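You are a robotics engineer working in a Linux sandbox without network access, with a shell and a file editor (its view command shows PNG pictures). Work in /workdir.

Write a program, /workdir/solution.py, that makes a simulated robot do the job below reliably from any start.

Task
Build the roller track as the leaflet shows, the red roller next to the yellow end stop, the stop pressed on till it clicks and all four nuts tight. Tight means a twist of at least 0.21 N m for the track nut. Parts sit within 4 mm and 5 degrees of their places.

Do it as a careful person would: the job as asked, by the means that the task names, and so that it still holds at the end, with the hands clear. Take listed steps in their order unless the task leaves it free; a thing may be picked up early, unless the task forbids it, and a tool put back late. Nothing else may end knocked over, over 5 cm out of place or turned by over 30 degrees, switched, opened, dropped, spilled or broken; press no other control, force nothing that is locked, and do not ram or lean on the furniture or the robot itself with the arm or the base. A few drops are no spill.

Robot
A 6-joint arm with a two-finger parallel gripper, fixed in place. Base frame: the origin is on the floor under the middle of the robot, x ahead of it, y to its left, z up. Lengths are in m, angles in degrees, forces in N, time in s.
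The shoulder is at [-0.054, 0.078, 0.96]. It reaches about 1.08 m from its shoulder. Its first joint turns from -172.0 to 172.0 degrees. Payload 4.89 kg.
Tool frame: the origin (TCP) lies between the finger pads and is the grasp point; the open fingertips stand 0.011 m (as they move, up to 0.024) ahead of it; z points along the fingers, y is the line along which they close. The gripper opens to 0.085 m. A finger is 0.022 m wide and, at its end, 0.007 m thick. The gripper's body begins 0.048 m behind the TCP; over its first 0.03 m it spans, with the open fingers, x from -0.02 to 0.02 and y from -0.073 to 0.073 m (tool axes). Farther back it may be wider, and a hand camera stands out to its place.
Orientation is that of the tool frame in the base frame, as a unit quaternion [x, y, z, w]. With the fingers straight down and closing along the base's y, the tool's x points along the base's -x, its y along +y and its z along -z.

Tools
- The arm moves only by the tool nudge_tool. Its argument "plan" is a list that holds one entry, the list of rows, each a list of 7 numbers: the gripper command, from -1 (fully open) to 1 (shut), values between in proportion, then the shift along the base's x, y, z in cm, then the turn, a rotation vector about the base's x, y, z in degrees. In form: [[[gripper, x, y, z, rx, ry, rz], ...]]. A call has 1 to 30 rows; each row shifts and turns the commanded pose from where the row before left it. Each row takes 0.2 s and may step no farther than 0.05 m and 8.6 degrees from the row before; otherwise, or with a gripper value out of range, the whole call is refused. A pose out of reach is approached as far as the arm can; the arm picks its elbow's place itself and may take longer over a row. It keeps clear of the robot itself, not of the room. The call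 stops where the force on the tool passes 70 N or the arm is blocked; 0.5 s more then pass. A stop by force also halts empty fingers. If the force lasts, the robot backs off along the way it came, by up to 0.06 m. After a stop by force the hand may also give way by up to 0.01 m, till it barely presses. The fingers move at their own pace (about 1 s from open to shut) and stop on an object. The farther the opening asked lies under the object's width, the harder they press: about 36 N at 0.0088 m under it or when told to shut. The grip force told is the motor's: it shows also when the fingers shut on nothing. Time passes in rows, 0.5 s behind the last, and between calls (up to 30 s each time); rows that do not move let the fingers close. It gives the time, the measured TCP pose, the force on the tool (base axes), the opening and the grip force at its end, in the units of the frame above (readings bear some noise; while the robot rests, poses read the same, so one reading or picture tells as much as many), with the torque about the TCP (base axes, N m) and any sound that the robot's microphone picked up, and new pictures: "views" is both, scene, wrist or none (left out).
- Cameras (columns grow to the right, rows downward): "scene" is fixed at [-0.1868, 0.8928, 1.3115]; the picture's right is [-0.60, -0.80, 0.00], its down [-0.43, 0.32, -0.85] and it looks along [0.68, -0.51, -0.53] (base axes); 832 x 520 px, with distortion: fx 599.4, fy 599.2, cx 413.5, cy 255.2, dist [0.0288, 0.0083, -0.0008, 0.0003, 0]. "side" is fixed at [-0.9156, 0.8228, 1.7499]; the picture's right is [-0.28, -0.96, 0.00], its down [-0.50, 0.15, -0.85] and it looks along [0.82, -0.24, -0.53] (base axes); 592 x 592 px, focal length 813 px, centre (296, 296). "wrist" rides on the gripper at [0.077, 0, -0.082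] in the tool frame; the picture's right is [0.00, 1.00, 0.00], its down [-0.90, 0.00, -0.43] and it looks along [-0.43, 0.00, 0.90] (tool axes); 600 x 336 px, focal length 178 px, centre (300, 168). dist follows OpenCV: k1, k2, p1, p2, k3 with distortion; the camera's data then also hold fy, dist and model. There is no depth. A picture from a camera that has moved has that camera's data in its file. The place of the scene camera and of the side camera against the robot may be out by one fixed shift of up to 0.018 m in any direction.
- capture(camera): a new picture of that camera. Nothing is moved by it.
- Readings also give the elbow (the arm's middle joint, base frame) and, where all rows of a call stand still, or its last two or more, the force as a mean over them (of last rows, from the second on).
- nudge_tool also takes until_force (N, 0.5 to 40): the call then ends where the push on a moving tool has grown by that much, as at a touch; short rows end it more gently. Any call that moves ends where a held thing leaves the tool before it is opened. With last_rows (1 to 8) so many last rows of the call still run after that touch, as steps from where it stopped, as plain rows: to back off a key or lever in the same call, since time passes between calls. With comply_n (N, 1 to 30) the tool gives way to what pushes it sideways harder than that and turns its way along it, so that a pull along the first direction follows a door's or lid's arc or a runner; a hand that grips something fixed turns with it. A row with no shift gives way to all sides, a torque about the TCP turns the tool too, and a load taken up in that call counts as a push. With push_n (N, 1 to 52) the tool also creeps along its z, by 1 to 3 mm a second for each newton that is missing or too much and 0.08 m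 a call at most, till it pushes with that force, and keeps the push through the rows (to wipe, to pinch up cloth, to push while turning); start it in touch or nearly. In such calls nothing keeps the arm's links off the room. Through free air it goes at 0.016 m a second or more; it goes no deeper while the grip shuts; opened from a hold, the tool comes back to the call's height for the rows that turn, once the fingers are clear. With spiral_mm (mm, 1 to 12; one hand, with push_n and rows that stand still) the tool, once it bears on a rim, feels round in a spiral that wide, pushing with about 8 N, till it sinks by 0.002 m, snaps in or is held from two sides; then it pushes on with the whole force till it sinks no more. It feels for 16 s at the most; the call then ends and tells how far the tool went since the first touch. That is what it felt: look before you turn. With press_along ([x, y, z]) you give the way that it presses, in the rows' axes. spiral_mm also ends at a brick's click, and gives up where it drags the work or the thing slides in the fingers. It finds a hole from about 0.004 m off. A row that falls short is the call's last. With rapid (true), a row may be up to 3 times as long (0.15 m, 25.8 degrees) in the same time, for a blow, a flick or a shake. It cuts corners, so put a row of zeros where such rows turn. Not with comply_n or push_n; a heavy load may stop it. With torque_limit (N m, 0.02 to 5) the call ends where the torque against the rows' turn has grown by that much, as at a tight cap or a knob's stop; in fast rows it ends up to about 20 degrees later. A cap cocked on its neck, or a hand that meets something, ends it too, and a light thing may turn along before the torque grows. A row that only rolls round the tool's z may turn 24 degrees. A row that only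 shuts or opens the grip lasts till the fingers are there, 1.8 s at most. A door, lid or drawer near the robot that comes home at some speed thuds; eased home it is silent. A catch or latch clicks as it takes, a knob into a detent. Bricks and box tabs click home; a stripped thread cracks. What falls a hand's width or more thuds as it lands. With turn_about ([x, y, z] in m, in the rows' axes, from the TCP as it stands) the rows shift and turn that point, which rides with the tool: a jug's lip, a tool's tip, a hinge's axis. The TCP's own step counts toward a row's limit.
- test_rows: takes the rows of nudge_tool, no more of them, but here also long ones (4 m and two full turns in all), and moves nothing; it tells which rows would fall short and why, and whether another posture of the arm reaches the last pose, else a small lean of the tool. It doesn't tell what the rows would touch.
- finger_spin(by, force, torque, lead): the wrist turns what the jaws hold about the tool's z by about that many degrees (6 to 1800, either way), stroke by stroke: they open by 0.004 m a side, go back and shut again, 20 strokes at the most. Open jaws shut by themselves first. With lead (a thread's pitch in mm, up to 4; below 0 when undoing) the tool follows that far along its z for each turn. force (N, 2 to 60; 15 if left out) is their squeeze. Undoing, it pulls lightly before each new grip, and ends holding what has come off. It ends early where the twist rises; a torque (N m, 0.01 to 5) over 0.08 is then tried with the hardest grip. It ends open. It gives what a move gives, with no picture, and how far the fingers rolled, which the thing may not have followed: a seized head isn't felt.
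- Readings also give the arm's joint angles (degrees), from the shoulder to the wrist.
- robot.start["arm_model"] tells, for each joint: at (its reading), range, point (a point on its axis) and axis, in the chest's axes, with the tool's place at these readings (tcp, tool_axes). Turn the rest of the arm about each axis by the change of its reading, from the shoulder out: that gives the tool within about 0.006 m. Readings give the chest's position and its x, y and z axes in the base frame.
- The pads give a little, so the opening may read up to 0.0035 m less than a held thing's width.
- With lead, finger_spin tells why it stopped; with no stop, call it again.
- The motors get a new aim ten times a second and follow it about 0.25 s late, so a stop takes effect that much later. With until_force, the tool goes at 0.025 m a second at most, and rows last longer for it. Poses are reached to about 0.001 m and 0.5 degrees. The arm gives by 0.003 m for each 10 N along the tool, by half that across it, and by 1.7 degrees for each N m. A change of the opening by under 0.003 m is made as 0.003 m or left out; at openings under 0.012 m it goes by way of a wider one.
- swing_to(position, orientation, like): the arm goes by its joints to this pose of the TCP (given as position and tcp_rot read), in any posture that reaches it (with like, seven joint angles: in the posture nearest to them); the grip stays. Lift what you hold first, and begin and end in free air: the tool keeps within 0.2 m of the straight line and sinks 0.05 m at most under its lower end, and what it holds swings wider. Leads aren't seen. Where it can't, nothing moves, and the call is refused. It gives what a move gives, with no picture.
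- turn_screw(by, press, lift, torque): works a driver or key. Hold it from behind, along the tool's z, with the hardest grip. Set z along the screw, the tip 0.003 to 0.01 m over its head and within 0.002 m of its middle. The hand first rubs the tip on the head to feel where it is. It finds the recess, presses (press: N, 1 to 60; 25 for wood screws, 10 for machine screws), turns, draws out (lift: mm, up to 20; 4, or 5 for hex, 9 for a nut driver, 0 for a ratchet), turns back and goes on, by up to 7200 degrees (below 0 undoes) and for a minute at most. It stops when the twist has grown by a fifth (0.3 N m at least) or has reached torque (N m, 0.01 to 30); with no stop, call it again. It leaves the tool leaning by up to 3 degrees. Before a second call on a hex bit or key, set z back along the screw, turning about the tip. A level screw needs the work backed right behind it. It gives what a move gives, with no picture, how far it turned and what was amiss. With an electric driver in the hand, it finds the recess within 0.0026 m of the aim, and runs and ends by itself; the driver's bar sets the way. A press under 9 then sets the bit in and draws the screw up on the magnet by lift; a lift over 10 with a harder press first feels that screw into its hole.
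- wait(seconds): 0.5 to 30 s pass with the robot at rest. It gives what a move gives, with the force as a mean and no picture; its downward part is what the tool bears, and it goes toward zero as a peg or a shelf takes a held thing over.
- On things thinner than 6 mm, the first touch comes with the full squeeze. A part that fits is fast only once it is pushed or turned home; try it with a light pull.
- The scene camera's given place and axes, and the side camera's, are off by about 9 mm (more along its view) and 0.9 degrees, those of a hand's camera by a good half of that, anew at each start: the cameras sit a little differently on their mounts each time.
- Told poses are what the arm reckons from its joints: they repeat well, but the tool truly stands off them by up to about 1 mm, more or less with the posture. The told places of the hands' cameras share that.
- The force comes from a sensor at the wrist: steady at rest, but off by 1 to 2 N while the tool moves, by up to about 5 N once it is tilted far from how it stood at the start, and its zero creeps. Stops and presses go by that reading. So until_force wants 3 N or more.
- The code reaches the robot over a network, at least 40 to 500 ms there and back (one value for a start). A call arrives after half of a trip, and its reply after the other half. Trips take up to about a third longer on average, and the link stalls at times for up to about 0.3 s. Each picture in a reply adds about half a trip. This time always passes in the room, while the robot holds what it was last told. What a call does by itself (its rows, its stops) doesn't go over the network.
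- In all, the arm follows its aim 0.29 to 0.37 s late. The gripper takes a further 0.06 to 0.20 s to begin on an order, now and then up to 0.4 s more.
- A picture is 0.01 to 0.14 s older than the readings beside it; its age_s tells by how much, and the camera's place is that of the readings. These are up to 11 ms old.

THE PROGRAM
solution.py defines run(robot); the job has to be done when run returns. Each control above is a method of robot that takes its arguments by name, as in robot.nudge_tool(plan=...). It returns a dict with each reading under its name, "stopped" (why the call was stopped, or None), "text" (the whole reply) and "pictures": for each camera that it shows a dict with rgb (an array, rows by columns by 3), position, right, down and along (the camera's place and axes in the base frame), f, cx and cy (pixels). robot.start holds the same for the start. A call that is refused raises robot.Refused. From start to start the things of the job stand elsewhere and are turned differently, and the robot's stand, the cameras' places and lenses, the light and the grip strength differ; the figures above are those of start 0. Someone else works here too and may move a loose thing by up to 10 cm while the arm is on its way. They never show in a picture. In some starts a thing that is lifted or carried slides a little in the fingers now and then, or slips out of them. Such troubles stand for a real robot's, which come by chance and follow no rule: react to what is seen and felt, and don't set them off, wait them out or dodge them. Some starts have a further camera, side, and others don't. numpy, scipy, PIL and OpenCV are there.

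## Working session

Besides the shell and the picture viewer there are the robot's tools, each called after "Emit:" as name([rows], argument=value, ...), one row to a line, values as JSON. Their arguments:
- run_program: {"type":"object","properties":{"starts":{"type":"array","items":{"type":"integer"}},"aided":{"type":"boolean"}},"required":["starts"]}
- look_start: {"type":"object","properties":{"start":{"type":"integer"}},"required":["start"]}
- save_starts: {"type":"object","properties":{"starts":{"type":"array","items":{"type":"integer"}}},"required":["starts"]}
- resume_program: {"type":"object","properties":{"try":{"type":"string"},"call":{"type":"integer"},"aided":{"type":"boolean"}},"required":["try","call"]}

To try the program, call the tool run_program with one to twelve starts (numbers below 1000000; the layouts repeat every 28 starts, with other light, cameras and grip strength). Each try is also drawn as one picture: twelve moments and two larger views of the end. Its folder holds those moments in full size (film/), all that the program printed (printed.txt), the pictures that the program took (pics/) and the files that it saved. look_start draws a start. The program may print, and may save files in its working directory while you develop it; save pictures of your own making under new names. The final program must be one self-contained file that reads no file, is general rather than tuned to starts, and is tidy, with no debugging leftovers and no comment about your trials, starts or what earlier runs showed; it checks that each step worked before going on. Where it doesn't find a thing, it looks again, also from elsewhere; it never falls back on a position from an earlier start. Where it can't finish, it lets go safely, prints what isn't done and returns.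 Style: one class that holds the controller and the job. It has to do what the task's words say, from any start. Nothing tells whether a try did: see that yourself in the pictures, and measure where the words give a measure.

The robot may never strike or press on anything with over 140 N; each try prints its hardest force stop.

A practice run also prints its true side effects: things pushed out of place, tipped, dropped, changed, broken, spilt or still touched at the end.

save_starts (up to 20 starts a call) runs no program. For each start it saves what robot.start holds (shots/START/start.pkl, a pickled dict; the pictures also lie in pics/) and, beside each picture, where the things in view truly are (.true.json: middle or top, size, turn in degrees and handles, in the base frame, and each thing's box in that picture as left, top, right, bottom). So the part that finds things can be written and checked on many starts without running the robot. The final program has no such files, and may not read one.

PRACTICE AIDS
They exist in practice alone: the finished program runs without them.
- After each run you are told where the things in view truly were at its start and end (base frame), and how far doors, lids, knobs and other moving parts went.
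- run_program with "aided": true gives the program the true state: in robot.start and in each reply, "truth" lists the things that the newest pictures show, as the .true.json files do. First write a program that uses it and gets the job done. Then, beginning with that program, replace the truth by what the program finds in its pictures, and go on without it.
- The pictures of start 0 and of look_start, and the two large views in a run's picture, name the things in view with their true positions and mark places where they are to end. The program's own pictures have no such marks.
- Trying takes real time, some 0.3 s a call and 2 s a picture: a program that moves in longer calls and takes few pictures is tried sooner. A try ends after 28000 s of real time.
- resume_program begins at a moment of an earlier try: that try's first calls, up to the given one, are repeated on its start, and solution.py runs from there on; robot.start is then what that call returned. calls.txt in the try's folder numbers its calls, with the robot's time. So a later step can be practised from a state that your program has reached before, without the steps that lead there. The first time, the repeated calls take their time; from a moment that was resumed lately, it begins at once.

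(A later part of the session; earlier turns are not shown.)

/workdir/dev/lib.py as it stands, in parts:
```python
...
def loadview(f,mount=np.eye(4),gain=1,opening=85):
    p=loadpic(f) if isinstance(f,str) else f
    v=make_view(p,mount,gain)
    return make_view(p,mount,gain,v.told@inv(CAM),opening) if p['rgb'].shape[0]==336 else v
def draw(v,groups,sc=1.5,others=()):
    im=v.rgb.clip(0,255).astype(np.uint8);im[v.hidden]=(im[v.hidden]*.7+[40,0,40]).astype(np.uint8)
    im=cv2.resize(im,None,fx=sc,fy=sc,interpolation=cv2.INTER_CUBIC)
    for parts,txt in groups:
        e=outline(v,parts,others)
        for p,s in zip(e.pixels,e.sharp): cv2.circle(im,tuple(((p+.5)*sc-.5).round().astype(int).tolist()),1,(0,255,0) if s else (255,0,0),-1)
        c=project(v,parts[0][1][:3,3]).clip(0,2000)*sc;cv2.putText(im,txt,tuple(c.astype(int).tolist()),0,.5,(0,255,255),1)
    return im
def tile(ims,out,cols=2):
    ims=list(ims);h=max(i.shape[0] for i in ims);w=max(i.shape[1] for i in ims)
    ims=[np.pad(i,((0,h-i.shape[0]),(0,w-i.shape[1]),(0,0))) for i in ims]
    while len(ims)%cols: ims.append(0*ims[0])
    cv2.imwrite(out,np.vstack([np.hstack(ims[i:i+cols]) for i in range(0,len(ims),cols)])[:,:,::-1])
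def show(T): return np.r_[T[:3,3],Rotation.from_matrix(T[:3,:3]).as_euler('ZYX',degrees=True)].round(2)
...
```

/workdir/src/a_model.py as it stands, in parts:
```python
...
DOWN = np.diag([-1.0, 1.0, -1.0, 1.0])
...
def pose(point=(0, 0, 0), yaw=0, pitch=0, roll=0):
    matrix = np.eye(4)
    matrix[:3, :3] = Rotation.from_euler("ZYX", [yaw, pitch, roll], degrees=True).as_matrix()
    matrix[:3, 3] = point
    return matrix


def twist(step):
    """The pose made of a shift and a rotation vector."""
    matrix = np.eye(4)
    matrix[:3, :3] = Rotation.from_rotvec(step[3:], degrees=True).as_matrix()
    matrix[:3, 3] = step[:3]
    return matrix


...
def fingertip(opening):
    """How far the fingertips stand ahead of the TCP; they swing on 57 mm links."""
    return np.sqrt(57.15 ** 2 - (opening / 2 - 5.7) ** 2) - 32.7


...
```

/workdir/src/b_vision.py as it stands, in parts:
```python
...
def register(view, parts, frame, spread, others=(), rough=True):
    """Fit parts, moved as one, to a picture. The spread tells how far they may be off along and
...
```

```bash
cd /workdir; cat > dev/t5.py <<'EOF'
sys=__import__('sys');sys.path.insert(0,'/workdir/dev')
from lib import *
m0=twist(np.array([-.45,1.4,2.95,-.1,-.12,-.48]))
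ims=[]
rng=np.random.default_rng(1)
for n,k,w,rel in [(6,'rail',20,(0,0,3)),(24,'rail',20,(0,0,3)),(36,'roller',28,(0,0,8)),(82,'roller',28,(0,0,8)),(109,'red roller',28,(0,0,8)),(120,'bar',20,(55,0,2.5)),(135,'bar',20,(55,0,2.5)),(146,'nut',28,(0,0,3)),(148,'nut',28,(0,0,3))]:
    v=loadview(f'runs/007_start0/pics/{n:03d}_wrist.png',m0,1,w)
    tipf=v.tool@DOWN@pose((0,0,-fingertip(w)))
    for t in range(4):
        d=np.zeros(6) if t==0 else rng.uniform(-1,1,6)*[8,0,6,0,6,0]
        T=tipf@twist(d)@pose(rel);t0=time.time()
        f=register(v,[(k,T)],tipf,(12,.6,10,.4,10,.4));T=f.motion@T
        print(n,k,round(f.quality,2),show(inv(tipf)@T),round(time.time()-t0,2))
    im=draw(v,[([(k,T)],'')],2.5)[:,550:950];ims.append(im)
tile(ims,'v/a.png',5)
EOF
python3 dev/t5.py
```

```text
6 rail 0.89 [ 0.9   0.07  2.4  -0.03  0.16 -0.02] 0.06
6 rail 0.89 [ 0.9   0.07  2.4  -0.03  0.16 -0.01] 0.06
6 rail 0.89 [ 0.9   0.07  2.4  -0.03  0.16 -0.02] 0.07
6 rail 0.89 [ 0.9   0.07  2.4  -0.03  0.16 -0.01] 0.06
24 rail 0.78 [-0.43  0.04  2.69  0.07  0.05 -0.02] 0.06
24 rail 0.78 [-0.44  0.03  2.7   0.07  0.05 -0.02] 0.06
24 rail 0.78 [-0.42  0.04  2.68  0.07  0.04 -0.01] 0.05
24 rail 0.43 [-1.26  0.06  1.68  0.11  2.56 -0.  ] 0.06
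36 roller 0.62 [ 0.93  0.02  8.78  0.04 -3.49 -0.  ] 0.04
36 roller 0.62 [ 0.93  0.03  8.77  0.05 -3.48 -0.  ] 0.04
36 roller 0.62 [ 0.94  0.03  8.81  0.06 -3.46 -0.01] 0.04
36 roller 0.62 [ 0.94  0.04  8.77  0.06 -3.49 -0.01] 0.04
82 roller 0.56 [0.58 0.   7.99 0.04 0.34 0.  ] 0.04
82 roller 0.56 [ 0.57  0.    8.02  0.04  0.4  -0.  ] 0.04
82 roller 0.56 [ 0.57  0.01  8.01  0.04  0.39 -0.  ] 0.04
82 roller 0.56 [ 0.59  0.    8.01  0.04  0.33 -0.  ] 0.04
109 red roller 0.88 [ 1.19  0.05  6.91 -0.03  0.25 -0.  ] 0.04
109 red roller 0.81 [ 1.2   0.06  6.94 -0.03  0.24 -0.  ] 0.05
109 red roller 0.81 [ 1.19  0.05  6.93 -0.03  0.25 -0.  ] 0.05
109 red roller 0.81 [ 1.19  0.05  6.95 -0.02  0.25 -0.  ] 0.04
120 bar 0.61 [55.38 -0.22  1.09 -0.3  -0.08 -0.  ] 0.04
120 bar 0.61 [55.33 -0.22  1.09 -0.31 -0.18 -0.  ] 0.04
120 bar 0.61 [55.34 -0.22  1.01 -0.3  -0.12 -0.  ] 0.05
120 bar 0.62 [55.44 -0.23  1.15 -0.3   0.01 -0.01] 0.04
135 bar 0.63 [54.87 -0.15  1.86 -0.21 -0.11 -0.  ] 0.04
135 bar 0.62 [54.87 -0.15  1.85 -0.21 -0.12 -0.  ] 0.04
135 bar 0.64 [54.88 -0.14  1.77 -0.2  -0.05 -0.  ] 0.04
135 bar 0.63 [54.88 -0.15  1.92 -0.21 -0.12 -0.  ] 0.04
146 nut 0.77 [ 5.56 -0.03 -4.57 -0.   -5.71 -0.  ] 0.04
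146 nut 0.81 [ 5.78 -0.03 -4.79  0.   -6.05 -0.01] 0.04
146 nut 0.79 [ 5.53 -0.02 -4.55 -0.   -5.56 -0.  ] 0.04
146 nut 0.86 [ 6.31 -0.01 -5.39 -0.   -6.52 -0.01] 0.04
148 nut 0.9 [ 5.32 -0.01 -4.18 -0.   -5.91 -0.01] 0.04
148 nut 0.94 [ 5.55  0.   -4.44  0.   -6.13 -0.01] 0.04
148 nut 0.92 [ 6.    0.02 -4.88  0.   -6.87 -0.01] 0.04
148 nut 0.94 [ 5.55  0.   -4.42 -0.   -6.24 -0.01] 0.04
```

View /workdir/v/a.png

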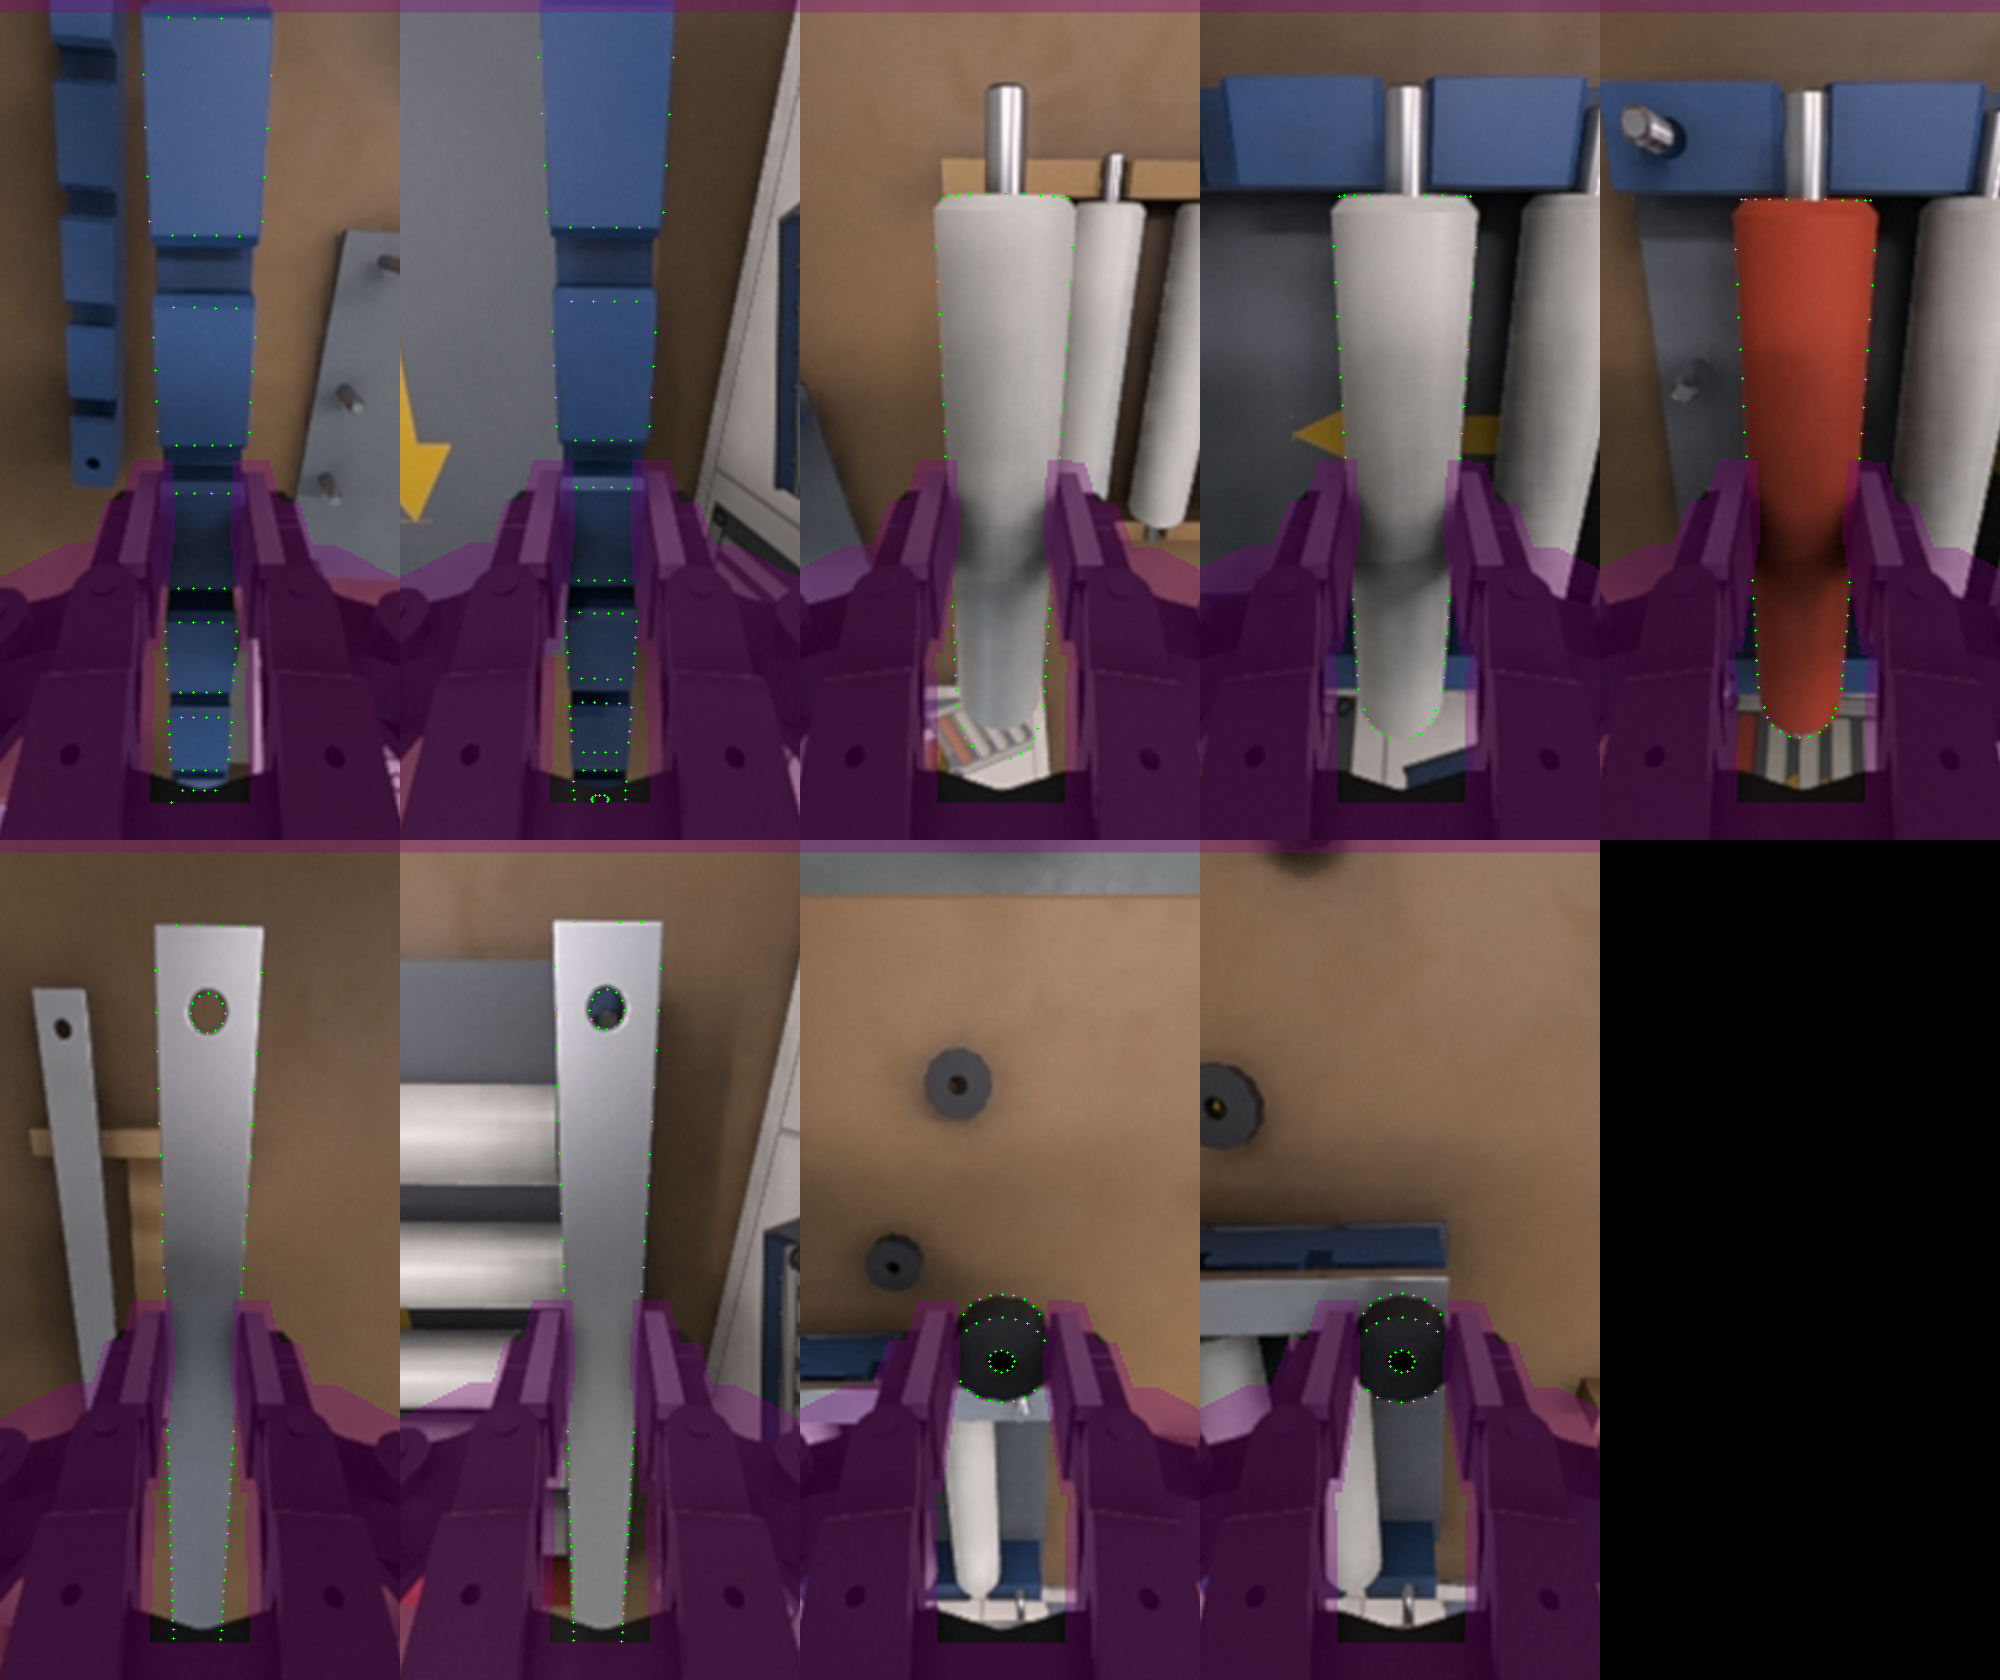

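```bash
cd /workdir && ls && ls src dev runs && cat src/a_model.py
```

```text
dev
pics
runs
shots
solution.py
src
start0
v
dev:
ba.py
ba1.py
cal.npy
crop.py
lay.py
lib.py
mont.py
sheet.py
t1.py
t2.py
t3.py
t4.py
t5.py
tail.py
tail_survey.py
xbase.py

runs:
003_start0
004_start0
005_start0
006_start0
007_start0
008_start0
009_start0
010_start27
011_start11
011_start13
011_start20

src:
a_model.py
b_vision.py
c_arm.py
"""Build the roller track: rails, rollers, keeper bars, nuts and end stop.

Lengths are in mm and angles in degrees. A pose is a 4 x 4 matrix in the base frame. The bed's
frame lies on the table under its middle, x along the arrow. A part's frame lies in its middle,
x along its length and z up as it is built in; the fingers close along its y.
"""
from itertools import product
from types import SimpleNamespace

import cv2
import numpy as np
from numpy.linalg import inv, norm
from scipy.optimize import least_squares
from scipy.spatial.transform import Rotation

X, Y, Z = np.eye(3)
DOWN = np.diag([-1.0, 1.0, -1.0, 1.0])
COLOURS = ("grey", "yellow", "blue", "red", "white", "steel", "black", "table")
BED_RGB = np.array([112.0, 114.0, 128.0])
ARROW = np.array([(-60, -8), (18, -8), (18, -23), (61, 0), (18, 23), (18, 8), (-60, 8)], float)
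STUD_X, STUD_Y, STUD_TOP = 136, 88, 58
PEG_X, PEG_Y, PEG_TOP = 141, 26, 30
SLOTS = 43 * (np.arange(6) - 2.5)


def pose(point=(0, 0, 0), yaw=0, pitch=0, roll=0):
    matrix = np.eye(4)
    matrix[:3, :3] = Rotation.from_euler("ZYX", [yaw, pitch, roll], degrees=True).as_matrix()
    matrix[:3, 3] = point
    return matrix


def twist(step):
    """The pose made of a shift and a rotation vector."""
    matrix = np.eye(4)
    matrix[:3, :3] = Rotation.from_rotvec(step[3:], degrees=True).as_matrix()
    matrix[:3, 3] = step[:3]
    return matrix


def apply(matrix, points):
    return np.asarray(points, float) @ matrix[:3, :3].T + matrix[:3, 3]


def turn_between(start, end):
    return Rotation.from_matrix(end[:3, :3] @ start[:3, :3].T).as_rotvec(degrees=True)


def bearing(vector):
    return np.degrees(np.arctan2(vector[1], vector[0]))


def toward(angle):
    return np.array([np.cos(np.radians(angle)), np.sin(np.radians(angle)), 0.0])


def wrap(angle):
    return (angle + 180) % 360 - 180


def ramp(value, zero, one):
    return np.clip((value - zero) / (one - zero), 0, 1)


def fingertip(opening):
    """How far the fingertips stand ahead of the TCP; they swing on 57 mm links."""
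    return np.sqrt(57.15 ** 2 - (opening / 2 - 5.7) ** 2) - 32.7


def corners(low, high):
    return np.array(list(product(*zip(low, high))), float)


def edge_rows(points, first, second, first_width, second_width, colour):
    """Points on an edge, each with the normals and the widths of the two faces that meet there."""
    rows = np.zeros((len(points), 12))
    rows[:, :3], rows[:, 3:6], rows[:, 6:9] = points, first, second
    rows[:, 9:] = first_width, second_width, COLOURS.index(colour)
    return rows


def line_edge(start, end, *faces):
    count = int(max(4, norm(np.subtract(end, start)) / 7))
    return edge_rows(np.linspace(start, end, count + 2)[1:-1], *faces)


def ring_edge(centre, axis, radius, depth, colour, hole=False):
    angles = np.linspace(0, 2 * np.pi, 12 if hole else 24, endpoint=False)[:, None]
    radial = np.cos(angles) * Y + np.sin(angles) * np.cross(axis, Y)
    return edge_rows(centre + radius * radial, axis, -radial if hole else radial,
                     6 if hole else radius, depth, colour)


def box_edges(size, colour, centre=(0, 0, 0)):
    axes, rows = np.eye(3), []
    for k, a, b in product(range(3), (-1, 1), (-1, 1)):
        i, j = (k + 1) % 3, (k + 2) % 3
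        middle = centre + (a * axes[i] + b * axes[j]) * size / 2
        half = axes[k] * size / 2
        rows.append(line_edge(middle - half, middle + half, a * axes[i], b * axes[j],
                              size[j], size[i], colour))
    return np.vstack(rows)


def make_shapes():
    """For each kind of part: its size, colour and edges, its axis if it is round, and the
    ways it can rest, each as the height of its middle, its pitch and its roll."""
    shapes = {}

    def add(kind, size, colour, edges, rests, axis=None):
        shapes[kind] = SimpleNamespace(size=np.array(size, float), colour=colour,
                                       edges=np.vstack(edges), rests=rests, axis=axis)

    def holes(height, colour):
        return [ring_edge((x, 0, height), Z, 3.4, 0, colour, True) for x in (-STUD_X, STUD_X)]

    arrow = []
    for start, end in zip(ARROW, np.roll(ARROW, -1, axis=0)):
        outward = toward(bearing(end - start) - 90)
        arrow.append(line_edge([*start, 8], [*end, 8], Z, outward, 16, 0, "yellow"))
    add("bed", (310, 200, 16), "grey", [box_edges((310, 200, 8), "grey", 4 * Z), *arrow], [])

    rail = box_edges((300, 20, 30), "blue")
    in_slot = (abs(rail[:, :1] - SLOTS).min(axis=1) < 8) & (rail[:, 2] > 14)
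    lips = [line_edge((x + s * 6.4, -10, 15), (x + s * 6.4, 10, 15), Z, -s * X, 30, 10, "blue")
            for x, s in product(SLOTS, (-1, 1))]
    add("rail", (300, 20, 30), "blue", [rail[~in_slot], *lips, *holes(15, "blue")], [(15, 0, 0)])
    add("bar", (300, 20, 6), "steel", [box_edges((300, 20, 6), "steel"), *holes(3, "steel")],
        [(15, 0, 0)])
    for kind, colour in (("roller", "white"), ("red roller", "red")):
        ends = [ring_edge(77 * axis, axis, 12.5, 154, colour) for axis in (X, -X)]
        add(kind, (154, 28, 28), colour, ends, [(20, 0, 0)], X)
    faces = [ring_edge(8 * axis, axis, radius, depth, "black", not depth)
             for axis in (Z, -Z) for radius, depth in ((13.7, 16), (3.5, 0))]
    add("nut", (27.6, 27.6, 16), "black", faces, [(8, 0, 0)], Z)
    add("stop", (84, 18, 62), "yellow", [box_edges((84, 18, 62), "yellow")],
        [(9, 0, 90), (42, 90, 0), (31, 0, 0)])
    return shapes


SHAPES = make_shapes()
```

```bash
cd /workdir && cat src/b_vision.py
```

```text
def make_view(picture, mount, gain, tool=None, opening=85):
    """A picture with its camera's pose and the maps that the fits work on."""
    told = np.eye(4)
    axes = np.transpose([picture["right"], picture["down"], picture["along"]])
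    told[:3, :3] = Rotation.from_matrix(axes).as_matrix()
    told[:3, 3] = np.multiply(picture["position"], 1000)
    lens = picture.get("dist")
    view = SimpleNamespace(
        told=told, camera=told @ mount, tool=tool,
        focal=np.array([picture["f"], picture.get("fy") or picture["f"]]),
        centre=np.array([picture["cx"], picture["cy"]]) - 0.5,
        lens=(0, 0) if lens is None else lens[:2])
    view.rgb = (np.asarray(picture["rgb"]) * gain).astype(np.float32)
    view.light = cv2.GaussianBlur((view.rgb / 255) ** 1.7, (0, 0), 0.6)
    view.smooth = smooth = cv2.GaussianBlur(view.rgb, (0, 0), 0.8)
    across, down = np.gradient(smooth, axis=1), np.gradient(smooth, axis=0)
    slopes = np.dstack([(across ** 2).sum(2), 2 * (across * down).sum(2), (down ** 2).sum(2)])
    view.slopes = slopes / (slopes[..., :1] + slopes[..., 2:] + 30)
    view.colours = colour_maps(smooth)
    hidden = np.ones(smooth.shape[:2], np.uint8)
    hidden[3:-3, 3:-3] = 0
    if tool is not None:
        for box in gripper_boxes(opening):
            pixels = project(view, apply(tool, box)).clip(-3000, 3000)
            cv2.fillConvexPoly(hidden, cv2.convexHull(pixels.round().astype(np.int32)), 1)
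    view.hidden = cv2.dilate(hidden, np.ones((5, 5), np.uint8)) > 0
    return view


def colour_maps(rgb):
    """How much each pixel looks like each of COLOURS, from 0 to 1."""
    red, green, blue = np.moveaxis(np.log(rgb + 6), 2, 0)
    warmth, level = red - blue, rgb[..., 1]
    grey = ramp(warmth, -0.48, -0.33) * ramp(warmth, 0.32, 0.15)
    reddish = ramp(red - green, 0.5, 0.75)
    yellow = ramp(green - blue, 0.6, 0.85) * (1 - reddish)
    return np.dstack([
        grey * ramp(level, 25, 45), yellow, ramp(warmth, -0.33, -0.5), reddish,
        grey * ramp(level, 70, 110), grey * ramp(level, 55, 85), grey * ramp(level, 115, 90),
        ramp(warmth, 0.22, 0.36) * (1 - yellow) * (1 - reddish)]).astype(np.float32)


def gripper_boxes(opening):
    """The corners of boxes that cover the gripper as the hand camera sees it, in tool axes."""
    tip, half = fingertip(opening), opening / 2
    boxes = [corners((-34, -30, -75), (34, 30, -67)), corners((-20, -30, -75), (20, 30, -56))]
    for side in (X + Y + Z, X - Y + Z):
        pad = corners((-11, half, tip - 38), (11, half + 7, tip))
        joint = corners((-12, half + 2, tip - 56), (12, half + 31, tip - 48))
        back = corners((-7, half + 2, tip - 30), (7, half + 13, tip - 13))
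        root = corners((-20, 8, -75), (20, 70, -70))
        knuckle = corners((-19, half + 1, tip - 50), (19, half + 13, tip - 42))
        boxes += [pad * side, back * side, np.vstack([knuckle, joint, root]) * side]
    return boxes


def project(view, points):
    local = (points - view.camera[:3, 3]) @ view.camera[:3, :3]
    flat = local[..., :2] / np.maximum(local[..., 2:], 1.0)
    if any(view.lens):
        square = np.minimum((flat ** 2).sum(-1, keepdims=True), 1.5)
        flat = flat * (1 + view.lens[0] * square + view.lens[1] * square ** 2)
    return flat * view.focal + view.centre


def back_project(view, pixels, height):
    flat = (np.asarray(pixels) - view.centre) / view.focal
    rays = np.c_[flat, np.ones(len(flat))] @ view.camera[:3, :3].T
    return view.camera[:3, 3] + rays * (height - view.camera[2, 3]) / rays[:, 2:]


def cells(view, pixels):
    """Row and column indices of pixels; those outside fall on the hidden border."""
    rows, columns = view.hidden.shape
    return ((pixels[..., 1] + 0.5).clip(0, rows - 1).astype(int),
            (pixels[..., 0] + 0.5).clip(0, columns - 1).astype(int))


def colour_at(view, points, colour, unseen=np.nan):
    where = cells(view, project(view, points))
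    return np.where(view.hidden[where], unseen, view.colours[(*where, COLOURS.index(colour))])


def covered(points, eye, kind, place):
    """Which points lie behind a part's box, seen from the eye."""
    start, half = apply(inv(place), eye), SHAPES[kind].size / 2
    rays = apply(inv(place), points) - start + 1e-9
    near, far = (-half - 0.5 - start) / rays, (half + 0.5 - start) / rays
    enter, leave = np.minimum(near, far).max(1), np.maximum(near, far).min(1)
    return (enter < leave) & (enter > 0) & ((1 - enter) * norm(rays, axis=1) > 2)


def outline(view, parts, others=()):
    """The edge points of parts, given as (kind, pose), that the view should show."""
    eye, found = view.camera[:3, 3], []
    for index, (kind, place) in enumerate(parts):
        shape = SHAPES[kind]
        rows = shape.edges.copy()
        if shape.axis is not None:
            offset = apply(inv(place), eye)
            offset -= offset @ shape.axis * shape.axis
            radius, half = shape.size[1] / 2, (shape.size @ shape.axis / 2 - 2) * shape.axis
            facing, sine = offset / norm(offset), radius / norm(offset)
            for side in (-1, 1) if sine < 0.9 else ():
                out = sine * facing + side * np.sqrt(1 - sine ** 2) * np.cross(shape.axis, facing)
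                front = (offset - radius * out) / norm(offset - radius * out)
                rows = np.vstack([rows, line_edge(radius * out - half, radius * out + half,
                                                  front, out, radius, 0, shape.colour)])
        rows[:, :3] = apply(place, rows[:, :3])
        rows[:, 3:9] = (rows[:, 3:9].reshape(-1, 3) @ place[:3, :3].T).reshape(-1, 6)
        for other in [*parts[:index], *parts[index + 1:], *others]:
            rows = rows[~covered(rows[:, :3], eye, *other)]
        found.append(rows)
    rows = np.vstack(found)
    points, first, second = rows[:, :3], rows[:, 3:6], rows[:, 6:9]
    pixels = project(view, points)
    along = project(view, points + 0.1 * np.cross(first, second)) - pixels
    normals = along[:, ::-1] * (1, -1) / (norm(along, axis=1, keepdims=True) + 1e-9)
    widths, inward = [], []
    for face, other, width in ((first, second, rows[:, 9:10]), (second, first, rows[:, 10:11])):
        span = ((project(view, points - other * np.minimum(width, 10)) - pixels) * normals).sum(1)
        facing = ((eye - points) * face).sum(1) > 0
        widths.append(abs(span) * facing * np.maximum(width[:, 0] / 10, 1))
        inward.append(np.sign(span))
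    wide, narrow = np.maximum(*widths), np.minimum(*widths)
    inward = np.where(widths[0] > widths[1], *inward)[:, None] * normals
    keep = (wide > 2.5) & ~view.hidden[cells(view, pixels)]
    return SimpleNamespace(
        points=points[keep], pixels=pixels[keep], inward=inward[keep],
        depth=np.minimum(wide[keep, None] / 2, 3), colour=rows[keep, 11].astype(int),
        sharp=((narrow < 0.3) | (narrow > 2.8))[keep], outer=narrow[keep] < 0.3)


def search(view, edges, frame, spread):
    """The motion, within the spread about a frame, that best lays the edges on the picture."""
    random = np.random.default_rng(0)
    few = random.permutation(len(edges.points))[:140]
    local = apply(inv(frame), edges.points[few])
    inward, depth, colour = edges.inward[few], edges.depth[few], edges.colour[few]
    weights = np.c_[inward[:, 0] ** 2, inward.prod(1), inward[:, 1] ** 2]

    def pixels_for(steps):
        turns = Rotation.from_rotvec(steps[:, 3:], degrees=True).as_matrix()
        return project(view, apply(frame, local @ turns.transpose(0, 2, 1) + steps[:, None, :3]))

    sway = abs(((pixels_for(np.diag(spread)) - edges.pixels[few]) * inward).sum(2)).mean(1) + 0.1
    blur = np.clip(norm(sway) / 7, 0.8, 6)
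    steps = random.uniform(-1, 1, (4000, 6)) * spread
    steps[0] = 0
    while True:
        slopes = cv2.GaussianBlur(view.slopes, (0, 0), blur) * (1 + blur / 2)
        colours = cv2.GaussianBlur(view.colours, (0, 0), blur)
        pixels = pixels_for(steps)
        on, inside, outside = (cells(view, pixels + k * inward) for k in (0, depth, -2 - blur))
        like = colours[(*inside, colour)]
        score = (slopes[on] * weights).sum(2).clip(0, 1) * (0.3 + 0.7 * like)
        score += 0.5 * (like - edges.outer[few] * colours[(*outside, colour)])
        score = np.where(view.hidden[on], 0.3, score).mean(1)
        best = steps[np.argsort(-score)[:30]]
        if blur < 0.5:
            return frame @ twist(best[0]) @ inv(frame)
        jitter = random.normal(size=(30, 30, 6)) * np.minimum(blur / sway, 0.3) * spread
        jitter[:, 0] = 0
        steps = (best[:, None] + jitter).reshape(-1, 6).clip(-spread, spread)
        blur *= 0.6


def measure(view, edges, reach):
    """Where the picture's nearest edge lies, in pixels inward of each point; nan if none does."""
    offsets = np.arange(-reach - 1, reach + 1.1, 0.5)
    line = edges.pixels[:, None] + offsets[:, None] * edges.inward[:, None]
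    profile = 0
    for aside in (-0.8, 0.8):
        grid = (line + aside * edges.inward[:, None, ::-1] * (1, -1)).astype(np.float32)
        profile = profile + cv2.remap(view.light, grid[..., 0], grid[..., 1], cv2.INTER_CUBIC)
    slope = norm(profile[:, 2:] - profile[:, :-2], axis=2)
    before, here, after = slope[:, :-2], slope[:, 1:-1], slope[:, 2:]
    floor = np.maximum(0.4 * slope.max(1), 0.035 * norm(profile, axis=2).mean(1))
    peak = (here >= before) & (here > after) & (here > floor[:, None])
    place = offsets[2:-2] + 0.25 * (before - after) / np.minimum(before - 2 * here + after, -1e-9)
    nearest = np.where(peak, abs(place), np.inf).argmin(1)
    return np.where(peak.any(1), place[np.arange(len(place)), nearest], np.nan)


def register(view, parts, frame, spread, others=(), rough=True):
    """Fit parts, moved as one, to a picture. The spread tells how far they may be off along and
    about the frame's axes. Gives their motion, the share of edges that agree, and those edges."""
    spread, motion = np.array(spread, float), np.eye(4)
    fit = SimpleNamespace(motion=motion, quality=0.0)
    for reach in ([0] if rough else []) + [2.5, 1.5, 1.5]:
        edges = outline(view, [(kind, motion @ place) for kind, place in parts], others)
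        if len(edges.points) < 16:
            return fit
        if not reach:
            motion = search(view, edges, frame, spread)
            continue
        found = measure(view, edges, reach)
        good = edges.sharp & np.isfinite(found)
        points, inward = edges.points[good], edges.inward[good]
        wanted = edges.pixels[good] + found[good, None] * inward
        local = apply(inv(motion @ frame), points)

        def misses(step):
            return ((project(view, apply(frame @ twist(step), local)) - wanted) * inward).sum(1)

        sofar = inv(frame) @ motion @ frame
        step = np.r_[sofar[:3, 3], turn_between(np.eye(4), sofar)]
        slope = np.transpose([misses(step + 0.01 * unit) - misses(step) for unit in np.eye(6)]) * 100
        for scale in (reach, reach / 2, 0.5, 0.4):
            miss = misses(step)
            weighted = slope.T / (1 + (miss / scale) ** 2) ** 2
            step -= np.linalg.solve(weighted @ slope + np.diag(spread ** -2.0),
                                    weighted @ miss + step * spread ** -2.0)
        motion = frame @ twist(step) @ inv(frame)
    agree = ~edges.sharp & np.isfinite(found)
    agree[good] = abs(misses(step)) < 0.9
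    return SimpleNamespace(motion=motion, quality=judge(view, edges, agree),
                           points=local, pixels=wanted, inward=inward)


def judge(view, edges, agree):
    """From 0 to 1: whether the edges are there, with the right colour inside and another one
    outside. The worst side counts for half."""
    inside = cells(view, edges.pixels + edges.depth * edges.inward)
    outside = cells(view, edges.pixels - 2.5 * edges.inward)
    inner, outer = view.smooth[inside], view.smooth[outside]
    contrast = ramp(norm(inner - outer, axis=1) / (norm(inner + outer, axis=1) + 40), 0.02, 0.06)
    score = (agree * (0.25 + 0.75 * view.colours[(*inside, edges.colour)])
             * np.where(edges.outer, contrast, 1))
    alike = edges.inward @ edges.inward.T > 0.8
    return (score.mean() + ((alike @ score + 3 * score.mean()) / (alike.sum(1) + 3)).min()) / 2


def upright_frame(place):
    return pose(place[:3, 3])


def seek_bed(view, heights):
    """Find the bare bed by its yellow arrow on a grey plate. Gives its pose and the fit."""
    grid = np.mgrid[-180:181:10, -120:121:10, 8:9].reshape(3, -1).T
    on_plate = (abs(grid[:, 0]) < 145) & (abs(grid[:, 1]) < 90)
    plate = grid[on_plate & ((abs(grid[:, 0]) > 75) | (abs(grid[:, 1]) > 30))]
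    around = grid[(abs(grid[:, 0]) > 165) | (abs(grid[:, 1]) > 105)]
    arrow = np.array([(x, 0, 8) for x in range(-50, 50, 8)] + [(26, 11, 8), (26, -11, 8)])
    yellow = (view.colours[..., COLOURS.index("yellow")] > 0.3) & ~view.hidden
    count, labels, stats, _ = cv2.connectedComponentsWithStats(yellow.astype(np.uint8))
    guesses = []
    for label in (k for k in range(1, count) if 12 < stats[k, cv2.CC_STAT_AREA] < 8000):
        pixels = np.argwhere(labels == label)[:, ::-1]
        for height, flip in product(heights, (0, 180)):
            points = back_project(view, pixels, height + 8)
            axis = np.linalg.eigh(np.cov(points[:, :2].T))[1][:, 1]
            place = pose(points.mean(0) - 8 * Z, bearing(axis) + flip)
            score = (colour_at(view, apply(place, arrow), "yellow", 0.3).mean()
                     * colour_at(view, apply(place, plate), "grey", 0.6).mean() ** 2
                     * (1 - colour_at(view, apply(place, around), "grey", 0.5).mean()))
            guesses.append((score, place))
    best = None, SimpleNamespace(quality=0.0)
    for score, place in sorted(guesses, key=lambda guess: -guess[0])[:4]:
        if score > 0.15:
            fit = register(view, [("bed", place)], place, (14, 14, 20, 1.5, 1.5, 5))
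            if fit.quality > best[1].quality:
                best = fit.motion @ place, fit
    return best


def plan_view(view, channel, frame, half, height, cell):
    """A map of the picture laid flat at a height about a frame; nan where it isn't seen."""
    xs, ys = (np.arange(-h, h, cell) for h in half)
    points = apply(frame, np.dstack([*np.meshgrid(xs, ys), np.zeros((len(ys), len(xs)))]))
    points[..., 2] = height
    where = cells(view, project(view, points))
    return np.where(view.hidden[where], np.nan, channel[where]).astype(np.float32), points


def detect(view, kind, frame, half):
    """The parts of a kind that a picture shows about a frame on the table, as (quality, pose)."""
    shape, cell, found = SHAPES[kind], 2.5, []
    for rise, pitch, roll in shape.rests:
        rest = pose((0, 0, rise), 0, pitch, roll)
        length, width, tall = abs(rest[:3, :3]) @ shape.size / 2
        level = frame[2, 3] + rise + tall * (shape.axis is None or abs(rest[2, :3] @ shape.axis))
        colour = view.colours[..., COLOURS.index(shape.colour)]
        flat, points = plan_view(view, colour, frame, half, level, cell)
        flat = np.nan_to_num(flat, nan=0.3)
        radius = int((np.hypot(length, width) + 14) / cell)
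        xs, ys = np.meshgrid(*[np.arange(-radius, radius + 1) * cell] * 2)
        yaws = [0] if length == width else np.arange(0, 180, 300 / max(length, width))
        scores = []
        for yaw in yaws:
            cos, sin = toward(yaw)[:2]
            a, b = abs(xs * cos + ys * sin) - length, abs(ys * cos - xs * sin) - width
            if length == width:
                a = b = np.hypot(xs, ys) - length
            inside = np.maximum(a, b) < -1
            sides, ends = (a < 12) & (b > 3) & (b < 10), (b < 0) & (a > 3) & (a < 12)
            kernel = inside / inside.sum() - 0.4 * sides / sides.sum()
            kernel -= 0.3 * (ends if ends.any() else sides) / (ends.sum() or sides.sum())
            scores.append(cv2.filter2D(flat, -1, kernel.astype(np.float32),
                                       borderType=cv2.BORDER_REPLICATE))
        top, which = np.max(scores, axis=0), np.argmax(scores, axis=0)
        peaks = np.argwhere((top > 0.45) & (top >= cv2.dilate(top, np.ones((11, 11)))))
        for at in sorted(map(tuple, peaks), key=lambda at: -top[at])[:10]:
            place = pose([*points[at][:2], frame[2, 3]],
                         bearing(frame[:3, 0]) + yaws[which[at]]) @ rest
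            spread = (8, 8, 2, 0.3, 0.3, 500 / max(length, width) if len(yaws) > 1 else 0.01)
            fit = register(view, [(kind, place)], upright_frame(place), spread)
            found.append((fit.quality, fit.motion @ place))
    return distinct(kind, found)


def distinct(kind, found):
    """Of finds that claim the same room, keep the best."""
    kept = []
    for quality, place in sorted(found, key=lambda find: -find[0]):
        if not any((abs(apply(inv(other), place[:3, 3])) < SHAPES[kind].size * 0.8 + 4).all()
                   for _, other in kept):
            kept.append((quality, place))
    return kept


def solve_mount(shots, bed):
    """From fits of the bed in several views: how the hand camera sits on its mount, where the
    bed is, and the typical miss in pixels."""
    start = np.r_[np.zeros(6), bed[:3, 3], bearing(bed[:3, 0]), np.zeros(3 * len(shots))]
    doubt = np.r_[[6] * 3, [0.7] * 3, [50] * 4, [0.06] * 3 * len(shots)]

    def misses(x):
        rows = [(x - start) / doubt]
        for (view, fit), slack in zip(shots, x[10:].reshape(-1, 3)):
            view.camera = view.told @ twist(x[:6])
            points = apply(pose(x[6:9] + slack, x[9]), fit.points)
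            rows.append(((project(view, points) - fit.pixels) * fit.inward).sum(1))
        return np.concatenate(rows)

    x = least_squares(misses, start).x
    x = least_squares(misses, x, loss="soft_l1", f_scale=0.3).x
    return twist(x[:6]), pose(x[6:9], x[9]), np.percentile(abs(misses(x)), 75)


def levelled(place, height):
    return pose([*place[:2, 3], height], bearing(place[:3, 0]))


def hand(point, heading, pitch=0):
    """A tool pose with the fingers down and the camera looking toward the heading. With a pitch
    below 0 the gripper leans back, over its camera."""
    return pose(point, heading, pitch) @ DOWN


def shifted(place, offset):
    return pose(offset) @ place
```

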